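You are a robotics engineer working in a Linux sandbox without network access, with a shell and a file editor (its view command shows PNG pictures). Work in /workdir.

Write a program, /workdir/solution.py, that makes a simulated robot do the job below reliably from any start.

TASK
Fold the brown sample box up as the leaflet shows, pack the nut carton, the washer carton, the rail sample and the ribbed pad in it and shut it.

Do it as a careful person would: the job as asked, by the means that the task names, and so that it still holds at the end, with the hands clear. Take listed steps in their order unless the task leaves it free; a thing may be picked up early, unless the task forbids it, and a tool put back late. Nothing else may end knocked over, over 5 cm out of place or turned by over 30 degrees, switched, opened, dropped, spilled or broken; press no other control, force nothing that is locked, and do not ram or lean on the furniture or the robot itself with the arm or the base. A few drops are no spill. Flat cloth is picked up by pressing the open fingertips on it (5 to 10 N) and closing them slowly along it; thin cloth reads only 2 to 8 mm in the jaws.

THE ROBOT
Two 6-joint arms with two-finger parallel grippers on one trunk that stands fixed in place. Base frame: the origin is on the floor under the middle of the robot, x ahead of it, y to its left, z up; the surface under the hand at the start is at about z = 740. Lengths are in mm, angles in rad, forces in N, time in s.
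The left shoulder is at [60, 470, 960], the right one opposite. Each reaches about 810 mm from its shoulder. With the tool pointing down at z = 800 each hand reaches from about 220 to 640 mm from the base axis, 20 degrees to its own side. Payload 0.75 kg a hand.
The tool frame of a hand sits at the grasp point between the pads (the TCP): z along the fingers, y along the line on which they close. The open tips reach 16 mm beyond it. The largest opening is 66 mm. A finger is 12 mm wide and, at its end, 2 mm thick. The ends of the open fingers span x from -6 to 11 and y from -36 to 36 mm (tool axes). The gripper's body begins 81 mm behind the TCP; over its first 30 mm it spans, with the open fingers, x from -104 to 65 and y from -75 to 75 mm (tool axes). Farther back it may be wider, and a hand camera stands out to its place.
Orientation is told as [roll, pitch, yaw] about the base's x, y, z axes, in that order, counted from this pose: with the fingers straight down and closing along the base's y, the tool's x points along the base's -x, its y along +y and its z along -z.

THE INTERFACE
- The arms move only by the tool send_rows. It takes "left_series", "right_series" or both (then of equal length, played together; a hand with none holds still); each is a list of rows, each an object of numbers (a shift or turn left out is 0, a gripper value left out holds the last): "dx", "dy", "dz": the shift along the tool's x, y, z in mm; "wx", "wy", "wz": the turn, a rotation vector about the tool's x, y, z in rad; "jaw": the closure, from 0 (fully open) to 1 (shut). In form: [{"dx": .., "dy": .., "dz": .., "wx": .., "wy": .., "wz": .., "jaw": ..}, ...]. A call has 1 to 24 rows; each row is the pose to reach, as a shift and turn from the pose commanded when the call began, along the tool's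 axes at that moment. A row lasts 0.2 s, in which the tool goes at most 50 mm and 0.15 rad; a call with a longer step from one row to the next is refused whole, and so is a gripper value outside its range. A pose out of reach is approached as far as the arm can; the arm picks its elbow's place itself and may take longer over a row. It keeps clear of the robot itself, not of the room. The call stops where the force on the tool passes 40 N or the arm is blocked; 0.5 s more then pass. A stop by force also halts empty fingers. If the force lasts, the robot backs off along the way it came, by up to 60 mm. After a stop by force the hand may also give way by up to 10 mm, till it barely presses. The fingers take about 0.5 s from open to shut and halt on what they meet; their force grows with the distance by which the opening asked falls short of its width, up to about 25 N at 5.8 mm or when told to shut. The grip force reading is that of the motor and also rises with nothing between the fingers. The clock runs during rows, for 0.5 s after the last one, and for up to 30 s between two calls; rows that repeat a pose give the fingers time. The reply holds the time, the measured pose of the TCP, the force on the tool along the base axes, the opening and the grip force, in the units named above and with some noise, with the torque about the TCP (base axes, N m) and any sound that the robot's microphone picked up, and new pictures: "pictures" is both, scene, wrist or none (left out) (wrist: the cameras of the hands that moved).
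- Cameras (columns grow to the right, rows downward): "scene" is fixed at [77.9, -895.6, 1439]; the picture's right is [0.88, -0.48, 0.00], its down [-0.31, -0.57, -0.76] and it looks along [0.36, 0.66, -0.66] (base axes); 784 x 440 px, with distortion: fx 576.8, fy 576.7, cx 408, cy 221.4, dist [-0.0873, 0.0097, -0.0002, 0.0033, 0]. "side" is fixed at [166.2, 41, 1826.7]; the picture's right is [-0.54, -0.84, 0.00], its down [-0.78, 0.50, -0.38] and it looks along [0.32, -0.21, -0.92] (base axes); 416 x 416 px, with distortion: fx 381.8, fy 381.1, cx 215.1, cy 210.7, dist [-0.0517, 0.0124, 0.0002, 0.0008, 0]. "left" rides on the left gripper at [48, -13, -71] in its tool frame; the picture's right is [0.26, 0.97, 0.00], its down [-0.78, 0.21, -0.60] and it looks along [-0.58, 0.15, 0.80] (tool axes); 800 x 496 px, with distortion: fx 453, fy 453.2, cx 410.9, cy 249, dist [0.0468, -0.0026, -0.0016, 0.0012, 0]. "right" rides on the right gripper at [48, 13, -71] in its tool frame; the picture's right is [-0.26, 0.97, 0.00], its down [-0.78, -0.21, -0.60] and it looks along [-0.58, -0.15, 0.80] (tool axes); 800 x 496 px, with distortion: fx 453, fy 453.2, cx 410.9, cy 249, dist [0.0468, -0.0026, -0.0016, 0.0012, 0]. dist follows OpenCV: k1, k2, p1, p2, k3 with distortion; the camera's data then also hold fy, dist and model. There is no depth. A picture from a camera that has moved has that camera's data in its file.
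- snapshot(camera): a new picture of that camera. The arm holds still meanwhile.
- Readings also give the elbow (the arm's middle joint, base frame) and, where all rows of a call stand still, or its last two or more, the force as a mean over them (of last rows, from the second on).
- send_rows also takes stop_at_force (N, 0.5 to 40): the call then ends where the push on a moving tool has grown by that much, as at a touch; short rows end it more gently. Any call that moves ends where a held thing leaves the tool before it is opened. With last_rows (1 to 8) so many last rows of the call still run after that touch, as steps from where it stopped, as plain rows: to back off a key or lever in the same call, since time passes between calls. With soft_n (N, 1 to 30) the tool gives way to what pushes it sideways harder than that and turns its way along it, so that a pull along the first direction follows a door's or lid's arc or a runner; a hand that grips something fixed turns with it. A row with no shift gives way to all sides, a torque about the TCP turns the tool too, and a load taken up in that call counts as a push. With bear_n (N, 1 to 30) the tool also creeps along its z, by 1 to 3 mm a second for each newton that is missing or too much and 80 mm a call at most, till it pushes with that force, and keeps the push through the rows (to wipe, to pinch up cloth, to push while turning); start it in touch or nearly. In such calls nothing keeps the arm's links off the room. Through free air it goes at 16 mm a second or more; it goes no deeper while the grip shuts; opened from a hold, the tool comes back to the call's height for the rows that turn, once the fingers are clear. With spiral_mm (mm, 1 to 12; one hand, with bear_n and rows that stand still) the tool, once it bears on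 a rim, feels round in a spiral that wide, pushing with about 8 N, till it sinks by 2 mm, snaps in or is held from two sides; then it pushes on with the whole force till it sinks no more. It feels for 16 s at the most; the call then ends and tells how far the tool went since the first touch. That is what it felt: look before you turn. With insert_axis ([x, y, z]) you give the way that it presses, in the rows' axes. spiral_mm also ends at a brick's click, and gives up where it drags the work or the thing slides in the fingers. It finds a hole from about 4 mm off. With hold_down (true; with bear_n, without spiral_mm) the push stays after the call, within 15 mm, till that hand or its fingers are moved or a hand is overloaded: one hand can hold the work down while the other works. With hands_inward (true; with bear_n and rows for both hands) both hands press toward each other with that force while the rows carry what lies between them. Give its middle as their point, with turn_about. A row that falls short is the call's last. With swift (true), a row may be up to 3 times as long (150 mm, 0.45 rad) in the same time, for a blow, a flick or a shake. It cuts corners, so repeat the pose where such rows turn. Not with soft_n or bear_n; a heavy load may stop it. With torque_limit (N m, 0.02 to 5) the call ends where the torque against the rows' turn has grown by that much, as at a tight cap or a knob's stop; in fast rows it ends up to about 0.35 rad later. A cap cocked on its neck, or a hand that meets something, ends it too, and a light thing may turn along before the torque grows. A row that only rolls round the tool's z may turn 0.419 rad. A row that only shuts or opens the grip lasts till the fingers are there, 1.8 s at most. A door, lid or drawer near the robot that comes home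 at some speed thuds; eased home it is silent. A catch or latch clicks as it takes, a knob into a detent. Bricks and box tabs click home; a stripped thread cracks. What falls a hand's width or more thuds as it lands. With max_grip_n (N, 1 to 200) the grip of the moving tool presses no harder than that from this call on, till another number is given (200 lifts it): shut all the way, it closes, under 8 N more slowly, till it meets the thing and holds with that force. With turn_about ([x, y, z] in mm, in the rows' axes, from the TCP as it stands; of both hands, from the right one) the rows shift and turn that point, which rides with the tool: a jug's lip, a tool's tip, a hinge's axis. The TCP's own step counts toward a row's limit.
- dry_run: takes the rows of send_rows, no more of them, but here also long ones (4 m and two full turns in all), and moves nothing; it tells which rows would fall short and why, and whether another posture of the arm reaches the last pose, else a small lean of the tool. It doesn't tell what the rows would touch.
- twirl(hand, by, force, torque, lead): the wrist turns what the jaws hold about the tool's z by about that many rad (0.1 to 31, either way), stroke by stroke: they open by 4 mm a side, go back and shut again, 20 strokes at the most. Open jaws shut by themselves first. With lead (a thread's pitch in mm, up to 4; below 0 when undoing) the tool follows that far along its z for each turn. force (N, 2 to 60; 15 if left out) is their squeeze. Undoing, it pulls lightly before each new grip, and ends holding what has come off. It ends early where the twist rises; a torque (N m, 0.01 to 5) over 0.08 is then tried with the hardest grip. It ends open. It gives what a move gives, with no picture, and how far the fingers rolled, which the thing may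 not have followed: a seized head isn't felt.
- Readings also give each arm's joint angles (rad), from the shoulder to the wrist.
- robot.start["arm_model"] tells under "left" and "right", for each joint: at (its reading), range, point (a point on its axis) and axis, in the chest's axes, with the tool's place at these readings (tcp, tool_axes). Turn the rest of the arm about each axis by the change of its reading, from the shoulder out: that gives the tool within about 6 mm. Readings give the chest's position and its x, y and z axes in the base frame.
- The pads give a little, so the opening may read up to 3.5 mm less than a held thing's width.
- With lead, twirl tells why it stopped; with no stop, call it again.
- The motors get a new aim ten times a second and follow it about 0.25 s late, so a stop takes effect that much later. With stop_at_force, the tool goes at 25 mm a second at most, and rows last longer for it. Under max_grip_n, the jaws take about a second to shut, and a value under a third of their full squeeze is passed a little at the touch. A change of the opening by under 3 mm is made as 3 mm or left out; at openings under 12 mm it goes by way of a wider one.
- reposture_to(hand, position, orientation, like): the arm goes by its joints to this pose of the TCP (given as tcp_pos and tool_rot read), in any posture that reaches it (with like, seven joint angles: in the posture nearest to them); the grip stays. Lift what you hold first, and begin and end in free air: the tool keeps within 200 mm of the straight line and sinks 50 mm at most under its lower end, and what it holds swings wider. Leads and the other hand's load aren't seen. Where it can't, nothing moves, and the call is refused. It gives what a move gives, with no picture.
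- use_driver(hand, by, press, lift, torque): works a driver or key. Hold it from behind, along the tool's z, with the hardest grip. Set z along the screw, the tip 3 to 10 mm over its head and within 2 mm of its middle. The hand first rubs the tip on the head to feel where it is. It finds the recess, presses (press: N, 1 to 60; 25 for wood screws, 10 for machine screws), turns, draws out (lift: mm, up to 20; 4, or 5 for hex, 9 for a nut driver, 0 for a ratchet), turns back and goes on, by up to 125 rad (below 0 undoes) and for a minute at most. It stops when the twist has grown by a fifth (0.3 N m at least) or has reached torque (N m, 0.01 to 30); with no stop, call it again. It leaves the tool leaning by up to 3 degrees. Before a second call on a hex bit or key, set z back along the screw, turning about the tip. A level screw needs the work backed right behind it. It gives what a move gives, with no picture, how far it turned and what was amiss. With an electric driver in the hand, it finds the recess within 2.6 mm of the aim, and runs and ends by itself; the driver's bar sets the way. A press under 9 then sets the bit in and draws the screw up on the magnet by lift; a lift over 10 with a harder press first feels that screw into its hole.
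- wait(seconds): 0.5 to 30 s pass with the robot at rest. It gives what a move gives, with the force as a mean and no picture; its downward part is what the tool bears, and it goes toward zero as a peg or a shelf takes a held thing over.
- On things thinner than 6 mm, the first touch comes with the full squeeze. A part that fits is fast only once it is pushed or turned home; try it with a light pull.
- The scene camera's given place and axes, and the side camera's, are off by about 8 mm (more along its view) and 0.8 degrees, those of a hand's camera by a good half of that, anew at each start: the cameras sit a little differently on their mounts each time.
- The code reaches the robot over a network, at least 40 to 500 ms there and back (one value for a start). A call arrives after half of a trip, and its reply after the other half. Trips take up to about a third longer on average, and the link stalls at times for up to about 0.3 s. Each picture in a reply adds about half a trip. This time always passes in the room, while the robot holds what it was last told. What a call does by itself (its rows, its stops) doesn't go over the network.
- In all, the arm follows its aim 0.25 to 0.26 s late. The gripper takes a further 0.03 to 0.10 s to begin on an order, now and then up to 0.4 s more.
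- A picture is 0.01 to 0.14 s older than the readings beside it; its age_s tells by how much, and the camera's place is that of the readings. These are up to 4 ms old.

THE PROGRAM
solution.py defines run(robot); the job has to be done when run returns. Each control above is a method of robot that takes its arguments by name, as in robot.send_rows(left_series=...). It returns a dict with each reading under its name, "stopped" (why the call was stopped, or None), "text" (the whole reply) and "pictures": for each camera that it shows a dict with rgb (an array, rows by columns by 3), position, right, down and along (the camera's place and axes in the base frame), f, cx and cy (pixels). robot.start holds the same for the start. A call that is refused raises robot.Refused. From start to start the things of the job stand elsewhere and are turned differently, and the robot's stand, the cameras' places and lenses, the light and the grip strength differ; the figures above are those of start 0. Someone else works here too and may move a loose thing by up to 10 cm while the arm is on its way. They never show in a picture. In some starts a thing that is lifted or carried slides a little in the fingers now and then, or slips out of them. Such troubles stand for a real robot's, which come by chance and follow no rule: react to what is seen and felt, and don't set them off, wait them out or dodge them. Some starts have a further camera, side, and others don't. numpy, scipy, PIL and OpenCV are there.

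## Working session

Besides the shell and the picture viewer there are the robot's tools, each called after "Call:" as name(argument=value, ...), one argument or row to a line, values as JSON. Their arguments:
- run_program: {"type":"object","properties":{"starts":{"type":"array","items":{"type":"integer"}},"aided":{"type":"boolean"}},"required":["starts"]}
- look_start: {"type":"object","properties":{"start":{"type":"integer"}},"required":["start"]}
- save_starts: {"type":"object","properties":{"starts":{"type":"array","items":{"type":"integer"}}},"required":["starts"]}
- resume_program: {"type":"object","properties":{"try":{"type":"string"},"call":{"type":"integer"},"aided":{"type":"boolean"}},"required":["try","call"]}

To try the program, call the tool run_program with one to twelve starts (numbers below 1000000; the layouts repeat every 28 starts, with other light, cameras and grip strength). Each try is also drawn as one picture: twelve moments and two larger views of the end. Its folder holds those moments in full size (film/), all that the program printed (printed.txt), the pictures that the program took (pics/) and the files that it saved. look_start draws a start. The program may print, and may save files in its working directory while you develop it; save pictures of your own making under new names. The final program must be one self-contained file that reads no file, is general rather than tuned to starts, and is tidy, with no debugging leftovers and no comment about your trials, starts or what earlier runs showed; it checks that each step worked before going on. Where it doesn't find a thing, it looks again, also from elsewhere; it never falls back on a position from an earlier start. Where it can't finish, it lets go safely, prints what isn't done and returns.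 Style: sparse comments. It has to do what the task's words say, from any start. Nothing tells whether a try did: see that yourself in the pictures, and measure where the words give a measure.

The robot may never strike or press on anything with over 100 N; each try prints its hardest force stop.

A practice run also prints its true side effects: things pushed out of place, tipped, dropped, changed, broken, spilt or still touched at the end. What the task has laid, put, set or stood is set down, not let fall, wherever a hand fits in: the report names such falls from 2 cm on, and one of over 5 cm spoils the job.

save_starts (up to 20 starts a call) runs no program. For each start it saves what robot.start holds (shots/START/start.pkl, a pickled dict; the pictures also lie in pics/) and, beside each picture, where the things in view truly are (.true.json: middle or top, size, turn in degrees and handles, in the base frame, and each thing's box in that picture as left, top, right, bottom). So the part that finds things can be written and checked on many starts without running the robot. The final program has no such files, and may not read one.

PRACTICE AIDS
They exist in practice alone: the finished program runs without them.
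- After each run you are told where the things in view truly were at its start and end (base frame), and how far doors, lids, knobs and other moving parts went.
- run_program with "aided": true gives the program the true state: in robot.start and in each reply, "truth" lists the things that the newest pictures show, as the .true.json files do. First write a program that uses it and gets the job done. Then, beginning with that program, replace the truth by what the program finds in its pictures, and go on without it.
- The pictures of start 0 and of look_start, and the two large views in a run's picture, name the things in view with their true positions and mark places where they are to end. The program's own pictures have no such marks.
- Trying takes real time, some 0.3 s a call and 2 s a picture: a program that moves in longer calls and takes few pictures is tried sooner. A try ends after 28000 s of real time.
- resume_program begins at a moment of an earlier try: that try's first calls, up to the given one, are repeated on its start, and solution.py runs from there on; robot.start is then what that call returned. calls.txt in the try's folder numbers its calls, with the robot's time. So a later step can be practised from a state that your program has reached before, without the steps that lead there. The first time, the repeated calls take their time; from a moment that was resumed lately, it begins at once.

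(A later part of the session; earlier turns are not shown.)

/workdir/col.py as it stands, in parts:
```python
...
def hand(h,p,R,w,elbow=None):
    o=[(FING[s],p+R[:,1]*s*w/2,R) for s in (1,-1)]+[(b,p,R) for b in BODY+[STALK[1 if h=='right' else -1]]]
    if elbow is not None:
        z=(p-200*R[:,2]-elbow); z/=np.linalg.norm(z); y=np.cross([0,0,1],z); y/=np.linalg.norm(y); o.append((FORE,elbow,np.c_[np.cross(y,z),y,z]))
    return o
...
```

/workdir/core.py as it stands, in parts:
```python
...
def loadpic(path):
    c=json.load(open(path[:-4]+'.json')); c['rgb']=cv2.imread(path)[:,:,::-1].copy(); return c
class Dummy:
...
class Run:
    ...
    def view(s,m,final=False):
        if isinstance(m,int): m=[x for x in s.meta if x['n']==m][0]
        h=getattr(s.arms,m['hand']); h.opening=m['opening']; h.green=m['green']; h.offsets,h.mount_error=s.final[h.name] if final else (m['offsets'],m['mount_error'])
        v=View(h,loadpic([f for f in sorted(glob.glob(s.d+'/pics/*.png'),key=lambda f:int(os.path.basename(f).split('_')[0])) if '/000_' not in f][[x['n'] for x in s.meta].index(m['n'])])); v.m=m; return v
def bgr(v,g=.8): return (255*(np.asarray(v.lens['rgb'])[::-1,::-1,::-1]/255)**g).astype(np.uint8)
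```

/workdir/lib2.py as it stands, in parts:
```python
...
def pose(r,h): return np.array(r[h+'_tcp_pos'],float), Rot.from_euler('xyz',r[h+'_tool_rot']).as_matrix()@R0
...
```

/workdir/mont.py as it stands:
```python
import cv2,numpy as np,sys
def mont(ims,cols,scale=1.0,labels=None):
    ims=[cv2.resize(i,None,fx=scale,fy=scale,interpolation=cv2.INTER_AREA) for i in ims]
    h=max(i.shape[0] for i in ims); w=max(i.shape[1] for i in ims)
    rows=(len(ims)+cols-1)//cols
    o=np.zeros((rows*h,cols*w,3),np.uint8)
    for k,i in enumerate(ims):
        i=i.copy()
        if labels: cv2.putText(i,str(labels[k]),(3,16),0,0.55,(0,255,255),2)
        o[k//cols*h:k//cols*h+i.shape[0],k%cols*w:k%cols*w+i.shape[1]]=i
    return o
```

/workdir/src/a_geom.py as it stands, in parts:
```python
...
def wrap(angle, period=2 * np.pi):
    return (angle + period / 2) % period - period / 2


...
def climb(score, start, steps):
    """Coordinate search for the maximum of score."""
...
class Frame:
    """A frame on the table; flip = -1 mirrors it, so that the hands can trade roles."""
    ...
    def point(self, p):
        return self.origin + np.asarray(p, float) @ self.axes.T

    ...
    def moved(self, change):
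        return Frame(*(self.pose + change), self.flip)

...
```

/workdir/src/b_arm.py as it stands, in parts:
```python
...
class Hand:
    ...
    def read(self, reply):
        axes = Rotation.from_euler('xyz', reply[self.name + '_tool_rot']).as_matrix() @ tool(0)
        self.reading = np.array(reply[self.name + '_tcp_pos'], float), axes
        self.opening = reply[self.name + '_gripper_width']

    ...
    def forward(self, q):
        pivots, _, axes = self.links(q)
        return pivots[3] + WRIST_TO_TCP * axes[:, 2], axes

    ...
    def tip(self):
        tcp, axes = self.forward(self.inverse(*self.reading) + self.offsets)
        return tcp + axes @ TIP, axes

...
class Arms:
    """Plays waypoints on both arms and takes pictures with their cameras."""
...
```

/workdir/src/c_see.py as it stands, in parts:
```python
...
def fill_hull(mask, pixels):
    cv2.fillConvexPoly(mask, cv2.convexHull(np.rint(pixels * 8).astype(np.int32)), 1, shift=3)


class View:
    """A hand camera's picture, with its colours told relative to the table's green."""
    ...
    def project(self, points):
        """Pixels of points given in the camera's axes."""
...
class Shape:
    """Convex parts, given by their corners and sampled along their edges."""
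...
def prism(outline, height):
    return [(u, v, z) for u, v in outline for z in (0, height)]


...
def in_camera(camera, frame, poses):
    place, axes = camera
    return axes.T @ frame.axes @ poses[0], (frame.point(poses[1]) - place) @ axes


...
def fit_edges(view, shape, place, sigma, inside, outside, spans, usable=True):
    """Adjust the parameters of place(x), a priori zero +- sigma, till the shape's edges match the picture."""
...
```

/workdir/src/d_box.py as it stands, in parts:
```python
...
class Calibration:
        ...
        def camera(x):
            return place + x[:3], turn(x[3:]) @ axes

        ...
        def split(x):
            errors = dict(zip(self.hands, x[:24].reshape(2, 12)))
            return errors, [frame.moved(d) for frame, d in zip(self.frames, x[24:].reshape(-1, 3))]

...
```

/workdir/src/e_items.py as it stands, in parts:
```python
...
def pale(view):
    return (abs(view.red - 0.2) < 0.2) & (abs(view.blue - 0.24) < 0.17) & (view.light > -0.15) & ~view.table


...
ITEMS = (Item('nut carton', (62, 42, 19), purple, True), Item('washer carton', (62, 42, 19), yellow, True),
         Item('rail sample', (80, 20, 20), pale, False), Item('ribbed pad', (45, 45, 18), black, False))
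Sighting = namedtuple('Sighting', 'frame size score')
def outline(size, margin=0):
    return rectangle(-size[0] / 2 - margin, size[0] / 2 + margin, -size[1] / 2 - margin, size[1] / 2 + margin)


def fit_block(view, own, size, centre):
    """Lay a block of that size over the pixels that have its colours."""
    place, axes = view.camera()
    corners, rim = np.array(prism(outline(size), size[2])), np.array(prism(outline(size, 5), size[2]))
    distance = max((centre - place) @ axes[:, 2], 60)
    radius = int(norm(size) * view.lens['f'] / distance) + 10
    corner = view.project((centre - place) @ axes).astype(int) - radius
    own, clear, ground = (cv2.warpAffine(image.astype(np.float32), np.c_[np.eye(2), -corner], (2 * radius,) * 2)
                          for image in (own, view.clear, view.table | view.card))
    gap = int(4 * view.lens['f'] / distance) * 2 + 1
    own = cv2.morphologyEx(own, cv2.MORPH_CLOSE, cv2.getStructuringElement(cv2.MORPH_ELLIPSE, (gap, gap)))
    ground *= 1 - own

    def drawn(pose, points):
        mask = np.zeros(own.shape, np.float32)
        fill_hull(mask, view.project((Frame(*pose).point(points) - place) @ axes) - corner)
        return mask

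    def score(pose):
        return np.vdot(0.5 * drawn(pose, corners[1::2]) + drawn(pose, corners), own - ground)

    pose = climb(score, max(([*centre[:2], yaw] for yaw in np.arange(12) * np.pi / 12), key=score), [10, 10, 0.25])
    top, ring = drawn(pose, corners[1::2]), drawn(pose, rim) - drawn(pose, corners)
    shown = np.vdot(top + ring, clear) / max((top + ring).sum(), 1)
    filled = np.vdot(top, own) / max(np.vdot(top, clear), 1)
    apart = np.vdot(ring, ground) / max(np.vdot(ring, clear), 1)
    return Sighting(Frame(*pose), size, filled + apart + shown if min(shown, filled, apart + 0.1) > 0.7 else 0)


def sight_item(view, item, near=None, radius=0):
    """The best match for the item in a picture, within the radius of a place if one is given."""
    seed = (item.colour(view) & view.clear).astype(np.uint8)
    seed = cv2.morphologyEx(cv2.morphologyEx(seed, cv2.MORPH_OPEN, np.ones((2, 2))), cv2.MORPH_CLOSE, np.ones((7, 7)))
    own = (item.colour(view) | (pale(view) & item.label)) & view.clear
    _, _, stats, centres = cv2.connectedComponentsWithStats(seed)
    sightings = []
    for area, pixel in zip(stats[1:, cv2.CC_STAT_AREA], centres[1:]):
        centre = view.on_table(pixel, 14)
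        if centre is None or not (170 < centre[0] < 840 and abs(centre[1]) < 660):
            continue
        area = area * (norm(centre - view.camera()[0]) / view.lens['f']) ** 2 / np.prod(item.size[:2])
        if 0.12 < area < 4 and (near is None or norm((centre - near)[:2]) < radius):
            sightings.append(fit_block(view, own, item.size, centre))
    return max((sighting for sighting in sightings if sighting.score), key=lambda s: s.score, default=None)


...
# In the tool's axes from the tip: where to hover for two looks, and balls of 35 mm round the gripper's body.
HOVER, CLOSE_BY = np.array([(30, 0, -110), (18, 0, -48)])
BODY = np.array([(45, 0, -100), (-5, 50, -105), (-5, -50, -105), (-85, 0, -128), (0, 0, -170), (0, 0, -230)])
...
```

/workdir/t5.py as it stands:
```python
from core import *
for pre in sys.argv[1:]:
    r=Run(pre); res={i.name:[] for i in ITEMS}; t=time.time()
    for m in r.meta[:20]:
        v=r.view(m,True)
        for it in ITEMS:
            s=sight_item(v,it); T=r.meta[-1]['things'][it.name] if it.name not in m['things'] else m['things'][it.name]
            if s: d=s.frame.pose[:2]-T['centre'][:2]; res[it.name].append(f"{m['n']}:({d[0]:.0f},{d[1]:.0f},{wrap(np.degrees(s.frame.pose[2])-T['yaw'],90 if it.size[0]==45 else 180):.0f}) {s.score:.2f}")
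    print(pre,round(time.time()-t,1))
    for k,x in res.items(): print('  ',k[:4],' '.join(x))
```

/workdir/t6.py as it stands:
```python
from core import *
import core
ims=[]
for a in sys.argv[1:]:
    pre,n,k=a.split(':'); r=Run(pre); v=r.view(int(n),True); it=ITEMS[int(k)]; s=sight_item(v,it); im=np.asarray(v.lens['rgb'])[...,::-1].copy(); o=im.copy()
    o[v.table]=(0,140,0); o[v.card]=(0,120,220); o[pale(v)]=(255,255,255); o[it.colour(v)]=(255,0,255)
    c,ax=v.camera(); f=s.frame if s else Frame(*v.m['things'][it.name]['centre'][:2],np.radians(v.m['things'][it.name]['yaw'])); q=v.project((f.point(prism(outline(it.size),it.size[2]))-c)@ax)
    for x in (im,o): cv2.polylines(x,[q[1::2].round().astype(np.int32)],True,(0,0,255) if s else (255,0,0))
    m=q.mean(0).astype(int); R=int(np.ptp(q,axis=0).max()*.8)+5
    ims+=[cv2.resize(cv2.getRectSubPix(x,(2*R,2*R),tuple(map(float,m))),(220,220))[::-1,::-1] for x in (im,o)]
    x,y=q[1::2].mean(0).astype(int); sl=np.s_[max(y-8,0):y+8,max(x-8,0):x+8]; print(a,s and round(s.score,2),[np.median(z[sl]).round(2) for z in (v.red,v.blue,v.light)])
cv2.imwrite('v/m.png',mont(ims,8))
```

```bash
cd /workdir && cat > t11.py <<'EOF'
# item fits on approach views: current fit versus edge refinement
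from core import *
def refine(view,s,item):
    block=Shape([prism(outline(s.size),s.size[2])]); cam=view.camera(); ground=view.table|view.card
    own=(item.colour(view)|(pale(view)&item.label))&view.clear
    fit=fit_edges(view,block,lambda x: in_camera(cam,s.frame.moved(x),(np.eye(3)[None],np.zeros((1,3)))),[8,8,.15],view.clear&(own|~ground),ground&~own,(30,15,8,4))
    return s.frame.moved(fit.x),fit
ims=[]
for pre in sys.argv[1:]:
    r=Run(pre)
    for m in r.meta:
        if m['by'].split(':')[0] not in ('approach','follow'): continue
        v=r.view(m); c,ax=v.camera(); tip=v.hand.forward(v.q)[0]
        it=min(ITEMS,key=lambda i:norm(np.array(m['things'][i.name]['centre'][:2])-tip[:2]-60*v.hand.forward(v.q)[1][:2,2])); T=m['things'][it.name]
        s=sight_item(v,it,np.array([*T['centre'][:2],740.]),60)
        if not s: print(m['n'],it.name,'none'); continue
        f,fit=refine(v,s,it); e=lambda f:np.r_[f.pose[:2]-T['centre'][:2],wrap(np.degrees(f.pose[2])-T['yaw'],90 if it.size[0]==45 else 180)].round(1)
        print(m['n'],it.name[:4],round(tip[2]-756),e(s.frame),round(s.score,2),e(f),fit.inliers,round(fit.share,2))
        im=np.asarray(v.lens['rgb'])[...,::-1].copy()
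        for g,colr in ((s.frame,(0,0,255)),(f,(255,255,0))):
            q=v.project((g.point(prism(outline(it.size),it.size[2]))-c)@ax); cv2.polylines(im,[cv2.convexHull(q.round().astype(np.int32))],True,colr)
        mm=q.mean(0); R=int(np.ptp(q,axis=0).max()*.7)+5; ims.append(cv2.resize(cv2.getRectSubPix(im,(2*R,2*R),tuple(map(float,mm))),(240,240),interpolation=cv2.INTER_AREA)[::-1,::-1].copy())
cv2.imwrite('v/m.png',mont(ims[:30],5))
EOF
python3 t11.py 046_start29 049_start3
```

```text
24 wash 103 [-7.9 -2.  -0.6] 2.96 [-6.8 -1.3 -0.4] 48 0.83
26 wash 48 [-14.8  -5.7 -85.1] 2.56 [-15.4  -2.3  89.4] 12 0.36
29 wash 107 [-6.3 -2.4 -0.7] 2.89 [-5.2 -1.7  0.1] 48 0.83
32 wash 100 [-7.4 -1.4 -0.7] 2.95 [-6.4 -1.1 -0.7] 49 0.84
34 wash 47 [-6.8 -1.4 -0.7] 2.94 [-6.2 -0.7 -0.7] 33 0.57
39 rail 89 [-6.2 -2.3  3.4] 2.9 [-7.7 -1.8  0.8] 32 0.53
41 rail sample none
44 rail 79 [-5.9 -2.3  4.1] 2.88 [-7.7 -1.9  0.4] 31 0.52
46 rail 41 [-6.8 -2.6  0.6] 2.97 [-7.5 -2.5 -0.1] 29 0.48
57 rail 115 [-6.5 -0.4 -0.2] 2.97 [-6.7 -0.9 -2.6] 35 0.58
60 rail 117 [-8.8  2.4 -0.2] 2.9 [-6.2 -0.9 -0.5] 53 0.88
62 rail 51 [-7.4 -0.7 -0.2] 2.95 [-6.5 -1.5 -1.4] 43 0.72
257 rail sample none
259 nut  101 [-2.8  4.5  0.7] 2.96 [-2.8  4.9  0.4] 52 0.9
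276 nut carton none
278 wash 109 [-9.3 11.5  0.8] 2.69 [-4.3  9.7  1.5] 53 0.91
295 wash 134 [2.8 9.9 1.3] 2.91 [3.1 9.6 0.7] 58 1.0
297 rail 112 [ 9.2  8.6 -0.7] 2.76 [ 8.9  9.  -1.4] 37 0.62
310 rail 135 [ 3.8 10.4  0.2] 2.86 [ 2.5 10.3  0.4] 53 0.88
312 ribb 113 [ 4.8 11.6  2.6] 2.94 [ 7.5 11.1  1.4] 39 0.75
```

View /workdir/v/m.png

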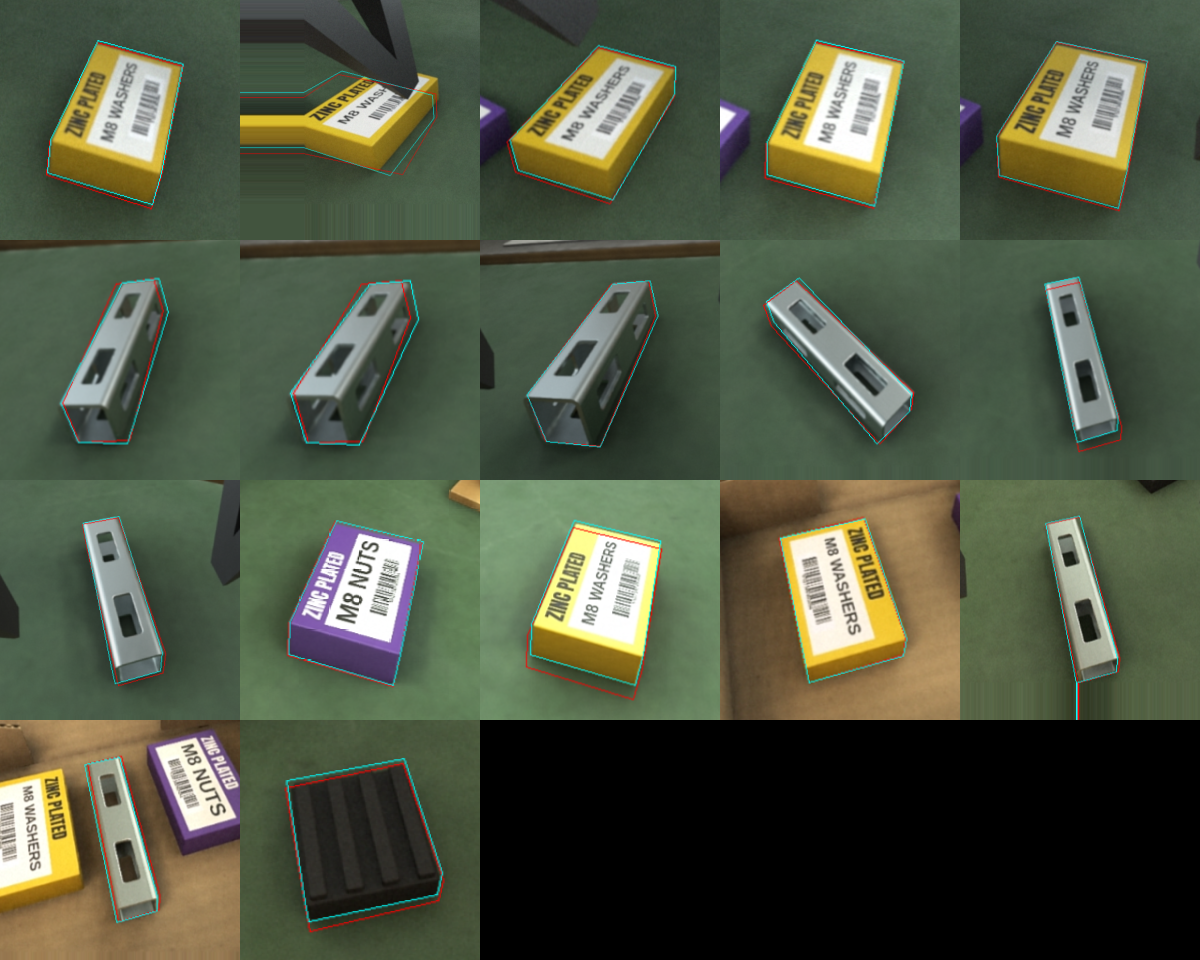

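```bash
cd /workdir && ls runs/049_start3/pics | head -5; python3 - <<'EOF'
e=open('src/e_items.py').read()
a=e.index("def fit_block("); b=e.index("def sight_item(")
e=e[:a]+'''def fit_block(view, coloured, size, centre):
    """Lay a block of that size over the pixels that have its colours, and then on its edges."""
    place, axes = view.camera()
    corners, rim = np.array(prism(outline(size), size[2])), np.array(prism(outline(size, 5), size[2]))
    distance = max((centre - place) @ axes[:, 2], 60)
    radius = int(norm(size) * view.lens['f'] / distance) + 10
    corner = view.project((centre - place) @ axes).astype(int) - radius
    bare = (view.table | view.card) & ~coloured
    own, clear, ground = (cv2.warpAffine(image.astype(np.float32), np.c_[np.eye(2), -corner], (2 * radius,) * 2)
                          for image in (coloured, view.clear, bare))
    gap = int(4 * view.lens['f'] / distance) * 2 + 1
    own = cv2.morphologyEx(own, cv2.MORPH_CLOSE, cv2.getStructuringElement(cv2.MORPH_ELLIPSE, (gap, gap)))
    ground *= 1 - own

    def drawn(pose, points):
        mask = np.zeros(own.shape, np.float32)
        fill_hull(mask, view.project((Frame(*pose).point(points) - place) @ axes) - corner)
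        return mask

    def score(pose):
        return np.vdot(0.3 * drawn(pose, corners[1::2]) + drawn(pose, corners), own - ground)

    def placed(change):
        return in_camera((place, axes), Frame(*pose + change), (np.eye(3)[None], np.zeros((1, 3))))

    pose = climb(score, max(([*centre[:2], yaw] for yaw in np.arange(12) * np.pi / 12), key=score), [10, 10, 0.25])
    spans = [max(mm * view.lens['f'] / distance, 3) for mm in (9, 5, 2.5, 1.2)]
    pose = pose + fit_edges(view, Shape([corners]), placed, [8, 8, 0.15], view.clear & ~bare, bare, spans).x
    top, ring = drawn(pose, corners[1::2]), drawn(pose, rim) - drawn(pose, corners)
    shown = np.vdot(top + ring, clear) / max((top + ring).sum(), 1)
    filled = np.vdot(top, own) / max(np.vdot(top, clear), 1)
    apart = np.vdot(ring, ground) / max(np.vdot(ring, clear), 1)
    return Sighting(Frame(*pose), size, filled + apart + shown if min(shown, filled, apart + 0.1) > 0.7 else 0)


'''+e[b:]
e=e.replace("np.array([(30, 0, -110), (18, 0, -48)])","np.array([(30, 0, -110), (26, 0, -52)])")
open('src/e_items.py','w').write(e)
e=open('core.py').read()
e=e.replace("""v=View(h,loadpic([f for f in sorted(glob.glob(s.d+'/pics/*.png'),key=lambda f:int(os.path.basename(f).split('_')[0])) if '/000_' not in f][[x['n'] for x in s.meta].index(m['n'])]))""",
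"""v=View(h,loadpic([f for f in sorted(glob.glob(s.d+'/pics/*.png'),key=lambda f:int(os.path.basename(f).split('_')[0])) if '/000_' not in f][[x['n'] for x in s.meta].index(m['n'])-len(s.meta)]))""")
open('core.py','w').write(e)
EOF
python3 t11.py 049_start3; python3 t5.py 046_start29 047_start3 045_start23
```

```text
276_left.json
276_left.png
284_left.json
284_left.png
297_right.json
257 nut  101 [-2.8  4.9  0.4] 2.95 [-2.8  4.9  0.4] 52 0.9
259 nut  44 [-3.5  5.2  0.5] 2.95 [-3.5  5.2  0.6] 38 0.66
276 washer carton none
278 wash 50 [-4.7  9.2  0.8] 2.77 [-4.7  9.2  0.8] 44 0.76
295 rail 112 [ 8.8  9.  -1.4] 2.74 [ 8.9  8.9 -1.4] 34 0.57
297 rail 50 [ 9.   8.9 -2.1] 2.74 [ 9.1  8.9 -2.1] 28 0.47
310 ribb 113 [ 7.5 11.1  1.2] 2.89 [ 7.5 11.1  1.3] 40 0.77
312 ribb 49 [ 7.6 10.7  0.9] 2.88 [ 7.6 10.6  0.6] 25 0.48
046_start29 4.0
   nut  7:(-4,-3,-1) 2.81 10:(-5,-3,-2) 2.80 13:(-7,-4,-1) 2.41 17:(-5,-6,-1) 2.75 32:(-4,-3,-1) 2.92
   wash 10:(-7,-3,-0) 2.81 13:(-6,-4,-1) 2.73 17:(-6,-3,0) 2.69 20:(-5,-2,-0) 2.58 24:(-5,-3,-0) 2.91 29:(-4,-3,-0) 2.87 32:(-5,-3,-1) 2.92 34:(-5,-3,-1) 2.92
   rail 8:(-8,-3,-1) 2.97 11:(-8,-2,1) 2.97 39:(-8,-4,0) 2.97 44:(-8,-4,1) 2.96
   ribb 5:(-8,1,0) 2.89 8:(-8,0,0) 2.94 11:(-8,1,-1) 2.91
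047_start3 2.7
   nut  4:(-4,5,1) 2.86 10:(-2,7,1) 2.86 17:(-5,3,-0) 2.83
   wash 4:(-17,5,-90) 2.49 7:(-3,11,2) 2.85 10:(-3,12,1) 2.79 17:(-3,7,63) 2.61
   rail 5:(8,10,2) 2.94 8:(8,8,1) 2.97 11:(8,9,1) 2.97
   ribb 8:(7,10,1) 2.88 11:(8,11,1) 2.84 14:(6,12,1) 2.75 16:(8,14,3) 2.81 43:(8,13,-1) 2.66
045_start23 3.7
   nut  2:(-7,0,2) 2.80 8:(-5,0,1) 2.80 11:(-8,0,1) 2.60 15:(-6,-3,2) 2.77 17:(-6,1,1) 2.73 20:(-5,1,2) 2.91 22:(-5,2,1) 2.79
   wash 2:(-7,4,0) 2.63 5:(-5,3,1) 2.80 8:(-5,3,2) 2.67 20:(-5,5,1) 2.76 22:(-5,6,2) 2.57 25:(-4,5,1) 2.92 27:(-5,5,0) 2.85
   rail 6:(0,5,1) 2.66 9:(2,5,-3) 2.91 12:(2,7,1) 2.95 30:(1,3,-4) 2.90 32:(-1,4,1) 2.92 35:(3,4,-6) 2.81
   ribb 3:(3,4,0) 2.81 6:(1,1,1) 2.89 9:(1,3,1) 2.76 12:(2,3,-0) 2.89 14:(2,4,5) 2.74 18:(2,2,1) 2.91 35:(2,2,2) 2.89 37:(1,2,1) 2.87
```

```bash
cd /workdir && python3 t6.py 049_start3:276:1 049_start3:278:1 047_start3:4:1 047_start3:7:1 047_start3:17:1 046_start29:24:1 045_start23:22:1 045_start23:35:2 && grep -n -A3 "^#27[5-7]" runs/049_start3/out.txt | cut -c1-200
```

```text
049_start3:276:1 None [np.float32(0.21), np.float32(0.27), np.float32(0.5)]
049_start3:278:1 2.77 [np.float32(0.21), np.float32(0.26), np.float32(0.52)]
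047_start3:4:1 2.49 [np.float32(0.21), np.float32(0.28), np.float32(0.67)]
047_start3:7:1 2.85 [np.float32(0.23), np.float32(0.31), np.float32(0.68)]
047_start3:17:1 2.61 [np.float32(0.25), np.float32(-0.01), np.float32(0.77)]
046_start29:24:1 2.91 [np.float32(0.19), np.float32(0.21), np.float32(0.88)]
045_start23:22:1 2.57 [np.float32(0.22), np.float32(0.24), np.float32(0.81)]
045_start23:35:2 2.81 [np.float32(0.2), np.float32(0.24), np.float32(0.9)]
53:#275 travel:944 t=645.2 l [523. 365. 102.] lag [-1.  -1.9  2.2] w65.9
54:#277 approach:975 t=647.2 l [546. 349.  45.] lag [-1.7 -2.2 -0.1] w65.9
55-#279 rise:852 t=648.3 r [449. -79. 134.] lag [-1.   0.4  0.3] w65.4
56-#280 pack:1078 t=650.8 r [   0. -260.  170.] lag [-0.6 -1.  -1.1] w65.4
57-#281 grip:984 t=653.8 l [575. 333.   8.] lag [-1.7 -2.7 -1. ] w65.9
```

View /workdir/v/m.png

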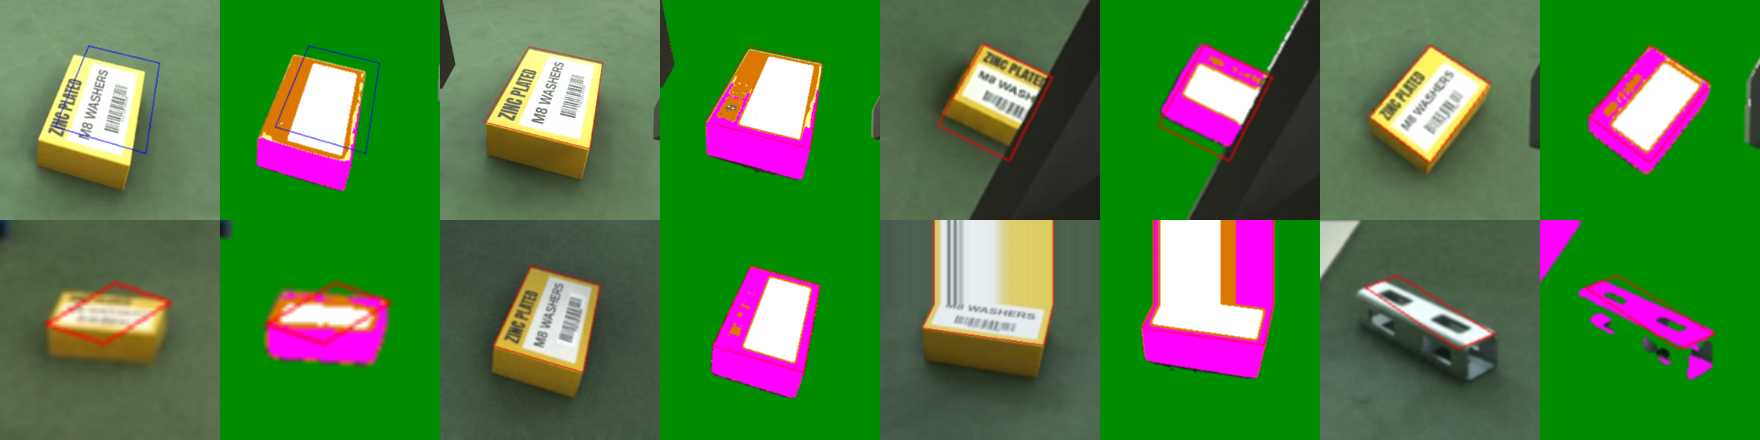

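```bash
cd /workdir && python3 - <<'EOF'
from core import *
for pre,n in (('049_start3',276),('049_start3',278),('047_start3',7)):
    v=Run(pre).view(n); m=v.card&(v.rgb[...,1]>200); print(pre,n,np.exp(v.hand.green[2]).round(),v.hand.green,m.sum(),np.percentile(v.rgb[m],[10,50,90],axis=0).round().tolist(),np.percentile(v.red[m],[10,50,90]),np.percentile(v.blue[m],[10,50,90]))
# brightest card in all the runs
for pre in ('047_start3','046_start29','045_start23','042_start24'):
  try:
    r=Run(pre); o=[]
    for m in r.meta[:40]:
        v=r.view(m); k=cv2.erode(v.card.astype(np.uint8),np.ones((15,15)))>0
        if k.sum()>3000: o.append(np.percentile(v.rgb[k][:,1],99))
    print(pre,np.round(o).astype(int))
  except Exception as e: print(pre,e)
o=[]
for st in range(48):
    if not os.path.exists(f'shots/{st}'): continue
    A=Arms(Dummy(st))
    for h in A.hands:
        v=View(h,A.robot.start['pictures'][h.name]); k=cv2.erode(v.card.astype(np.uint8),np.ones((15,15)))>0
        o.append((int(np.exp(h.green[2])),int(np.percentile(v.rgb[k][:,1],99)) if k.sum()>3000 else 0))
print(sorted(o)[::4],sorted(o,key=lambda x:-x[1])[:10])
EOF
```

```text
049_start3 276 140.0 [-0.23 -0.28  4.94] 3255 [[231.0, 232.0, 133.0], [254.0, 254.0, 145.0], [255.0, 255.0, 180.0]] [0.23 0.23 0.23] [-0.34 -0.26 -0.05]
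049_start3 278 138.0 [-0.22 -0.28  4.93] 3369 [[230.0, 227.0, 129.0], [254.0, 253.0, 147.0], [255.0, 255.0, 187.0]] [0.22 0.22 0.24] [-0.34 -0.26 -0.02]
047_start3 7 119.0 [-0.24 -0.32  4.78] 385 [[245.0, 242.0, 124.0], [252.0, 249.0, 156.0], [254.0, 253.0, 197.0]] [0.24 0.25 0.26] [-0.33 -0.14  0.08]
047_start3 [165 152 145 169 142 177 155 183 154 169 154 166 144 173 143 165 149 172 146 186 149 148 145 138 145 153 148 153 182 169 175 154 159 158 166 177 170 172 163]
046_start29 [157 161 161 157 149 160 145 151 173 151 158 170 124  72  71 153 166 156 165 146 162 164 159 164 158 168 162 159 161 160 176]
045_start23 [169 169 157 181 177 187 161 173 176 175 175 177 161 123 158 180 166 173 179 173 164 169 173 188 184 174 183 176]
042_start24 list indices must be integers or slices, not str
[(64, 0), (80, 131), (86, 136), (88, 145), (92, 142), (92, 152), (95, 175), (96, 162), (100, 157), (102, 157), (106, 154), (107, 190), (110, 181), (113, 193), (117, 180), (120, 194), (123, 181), (126, 213), (129, 193), (131, 193), (139, 201), (141, 218), (143, 223), (151, 253)] [(170, 254), (151, 253), (168, 239), (147, 230), (152, 226), (142, 225), (144, 223), (143, 223), (127, 222), (107, 221)]
```

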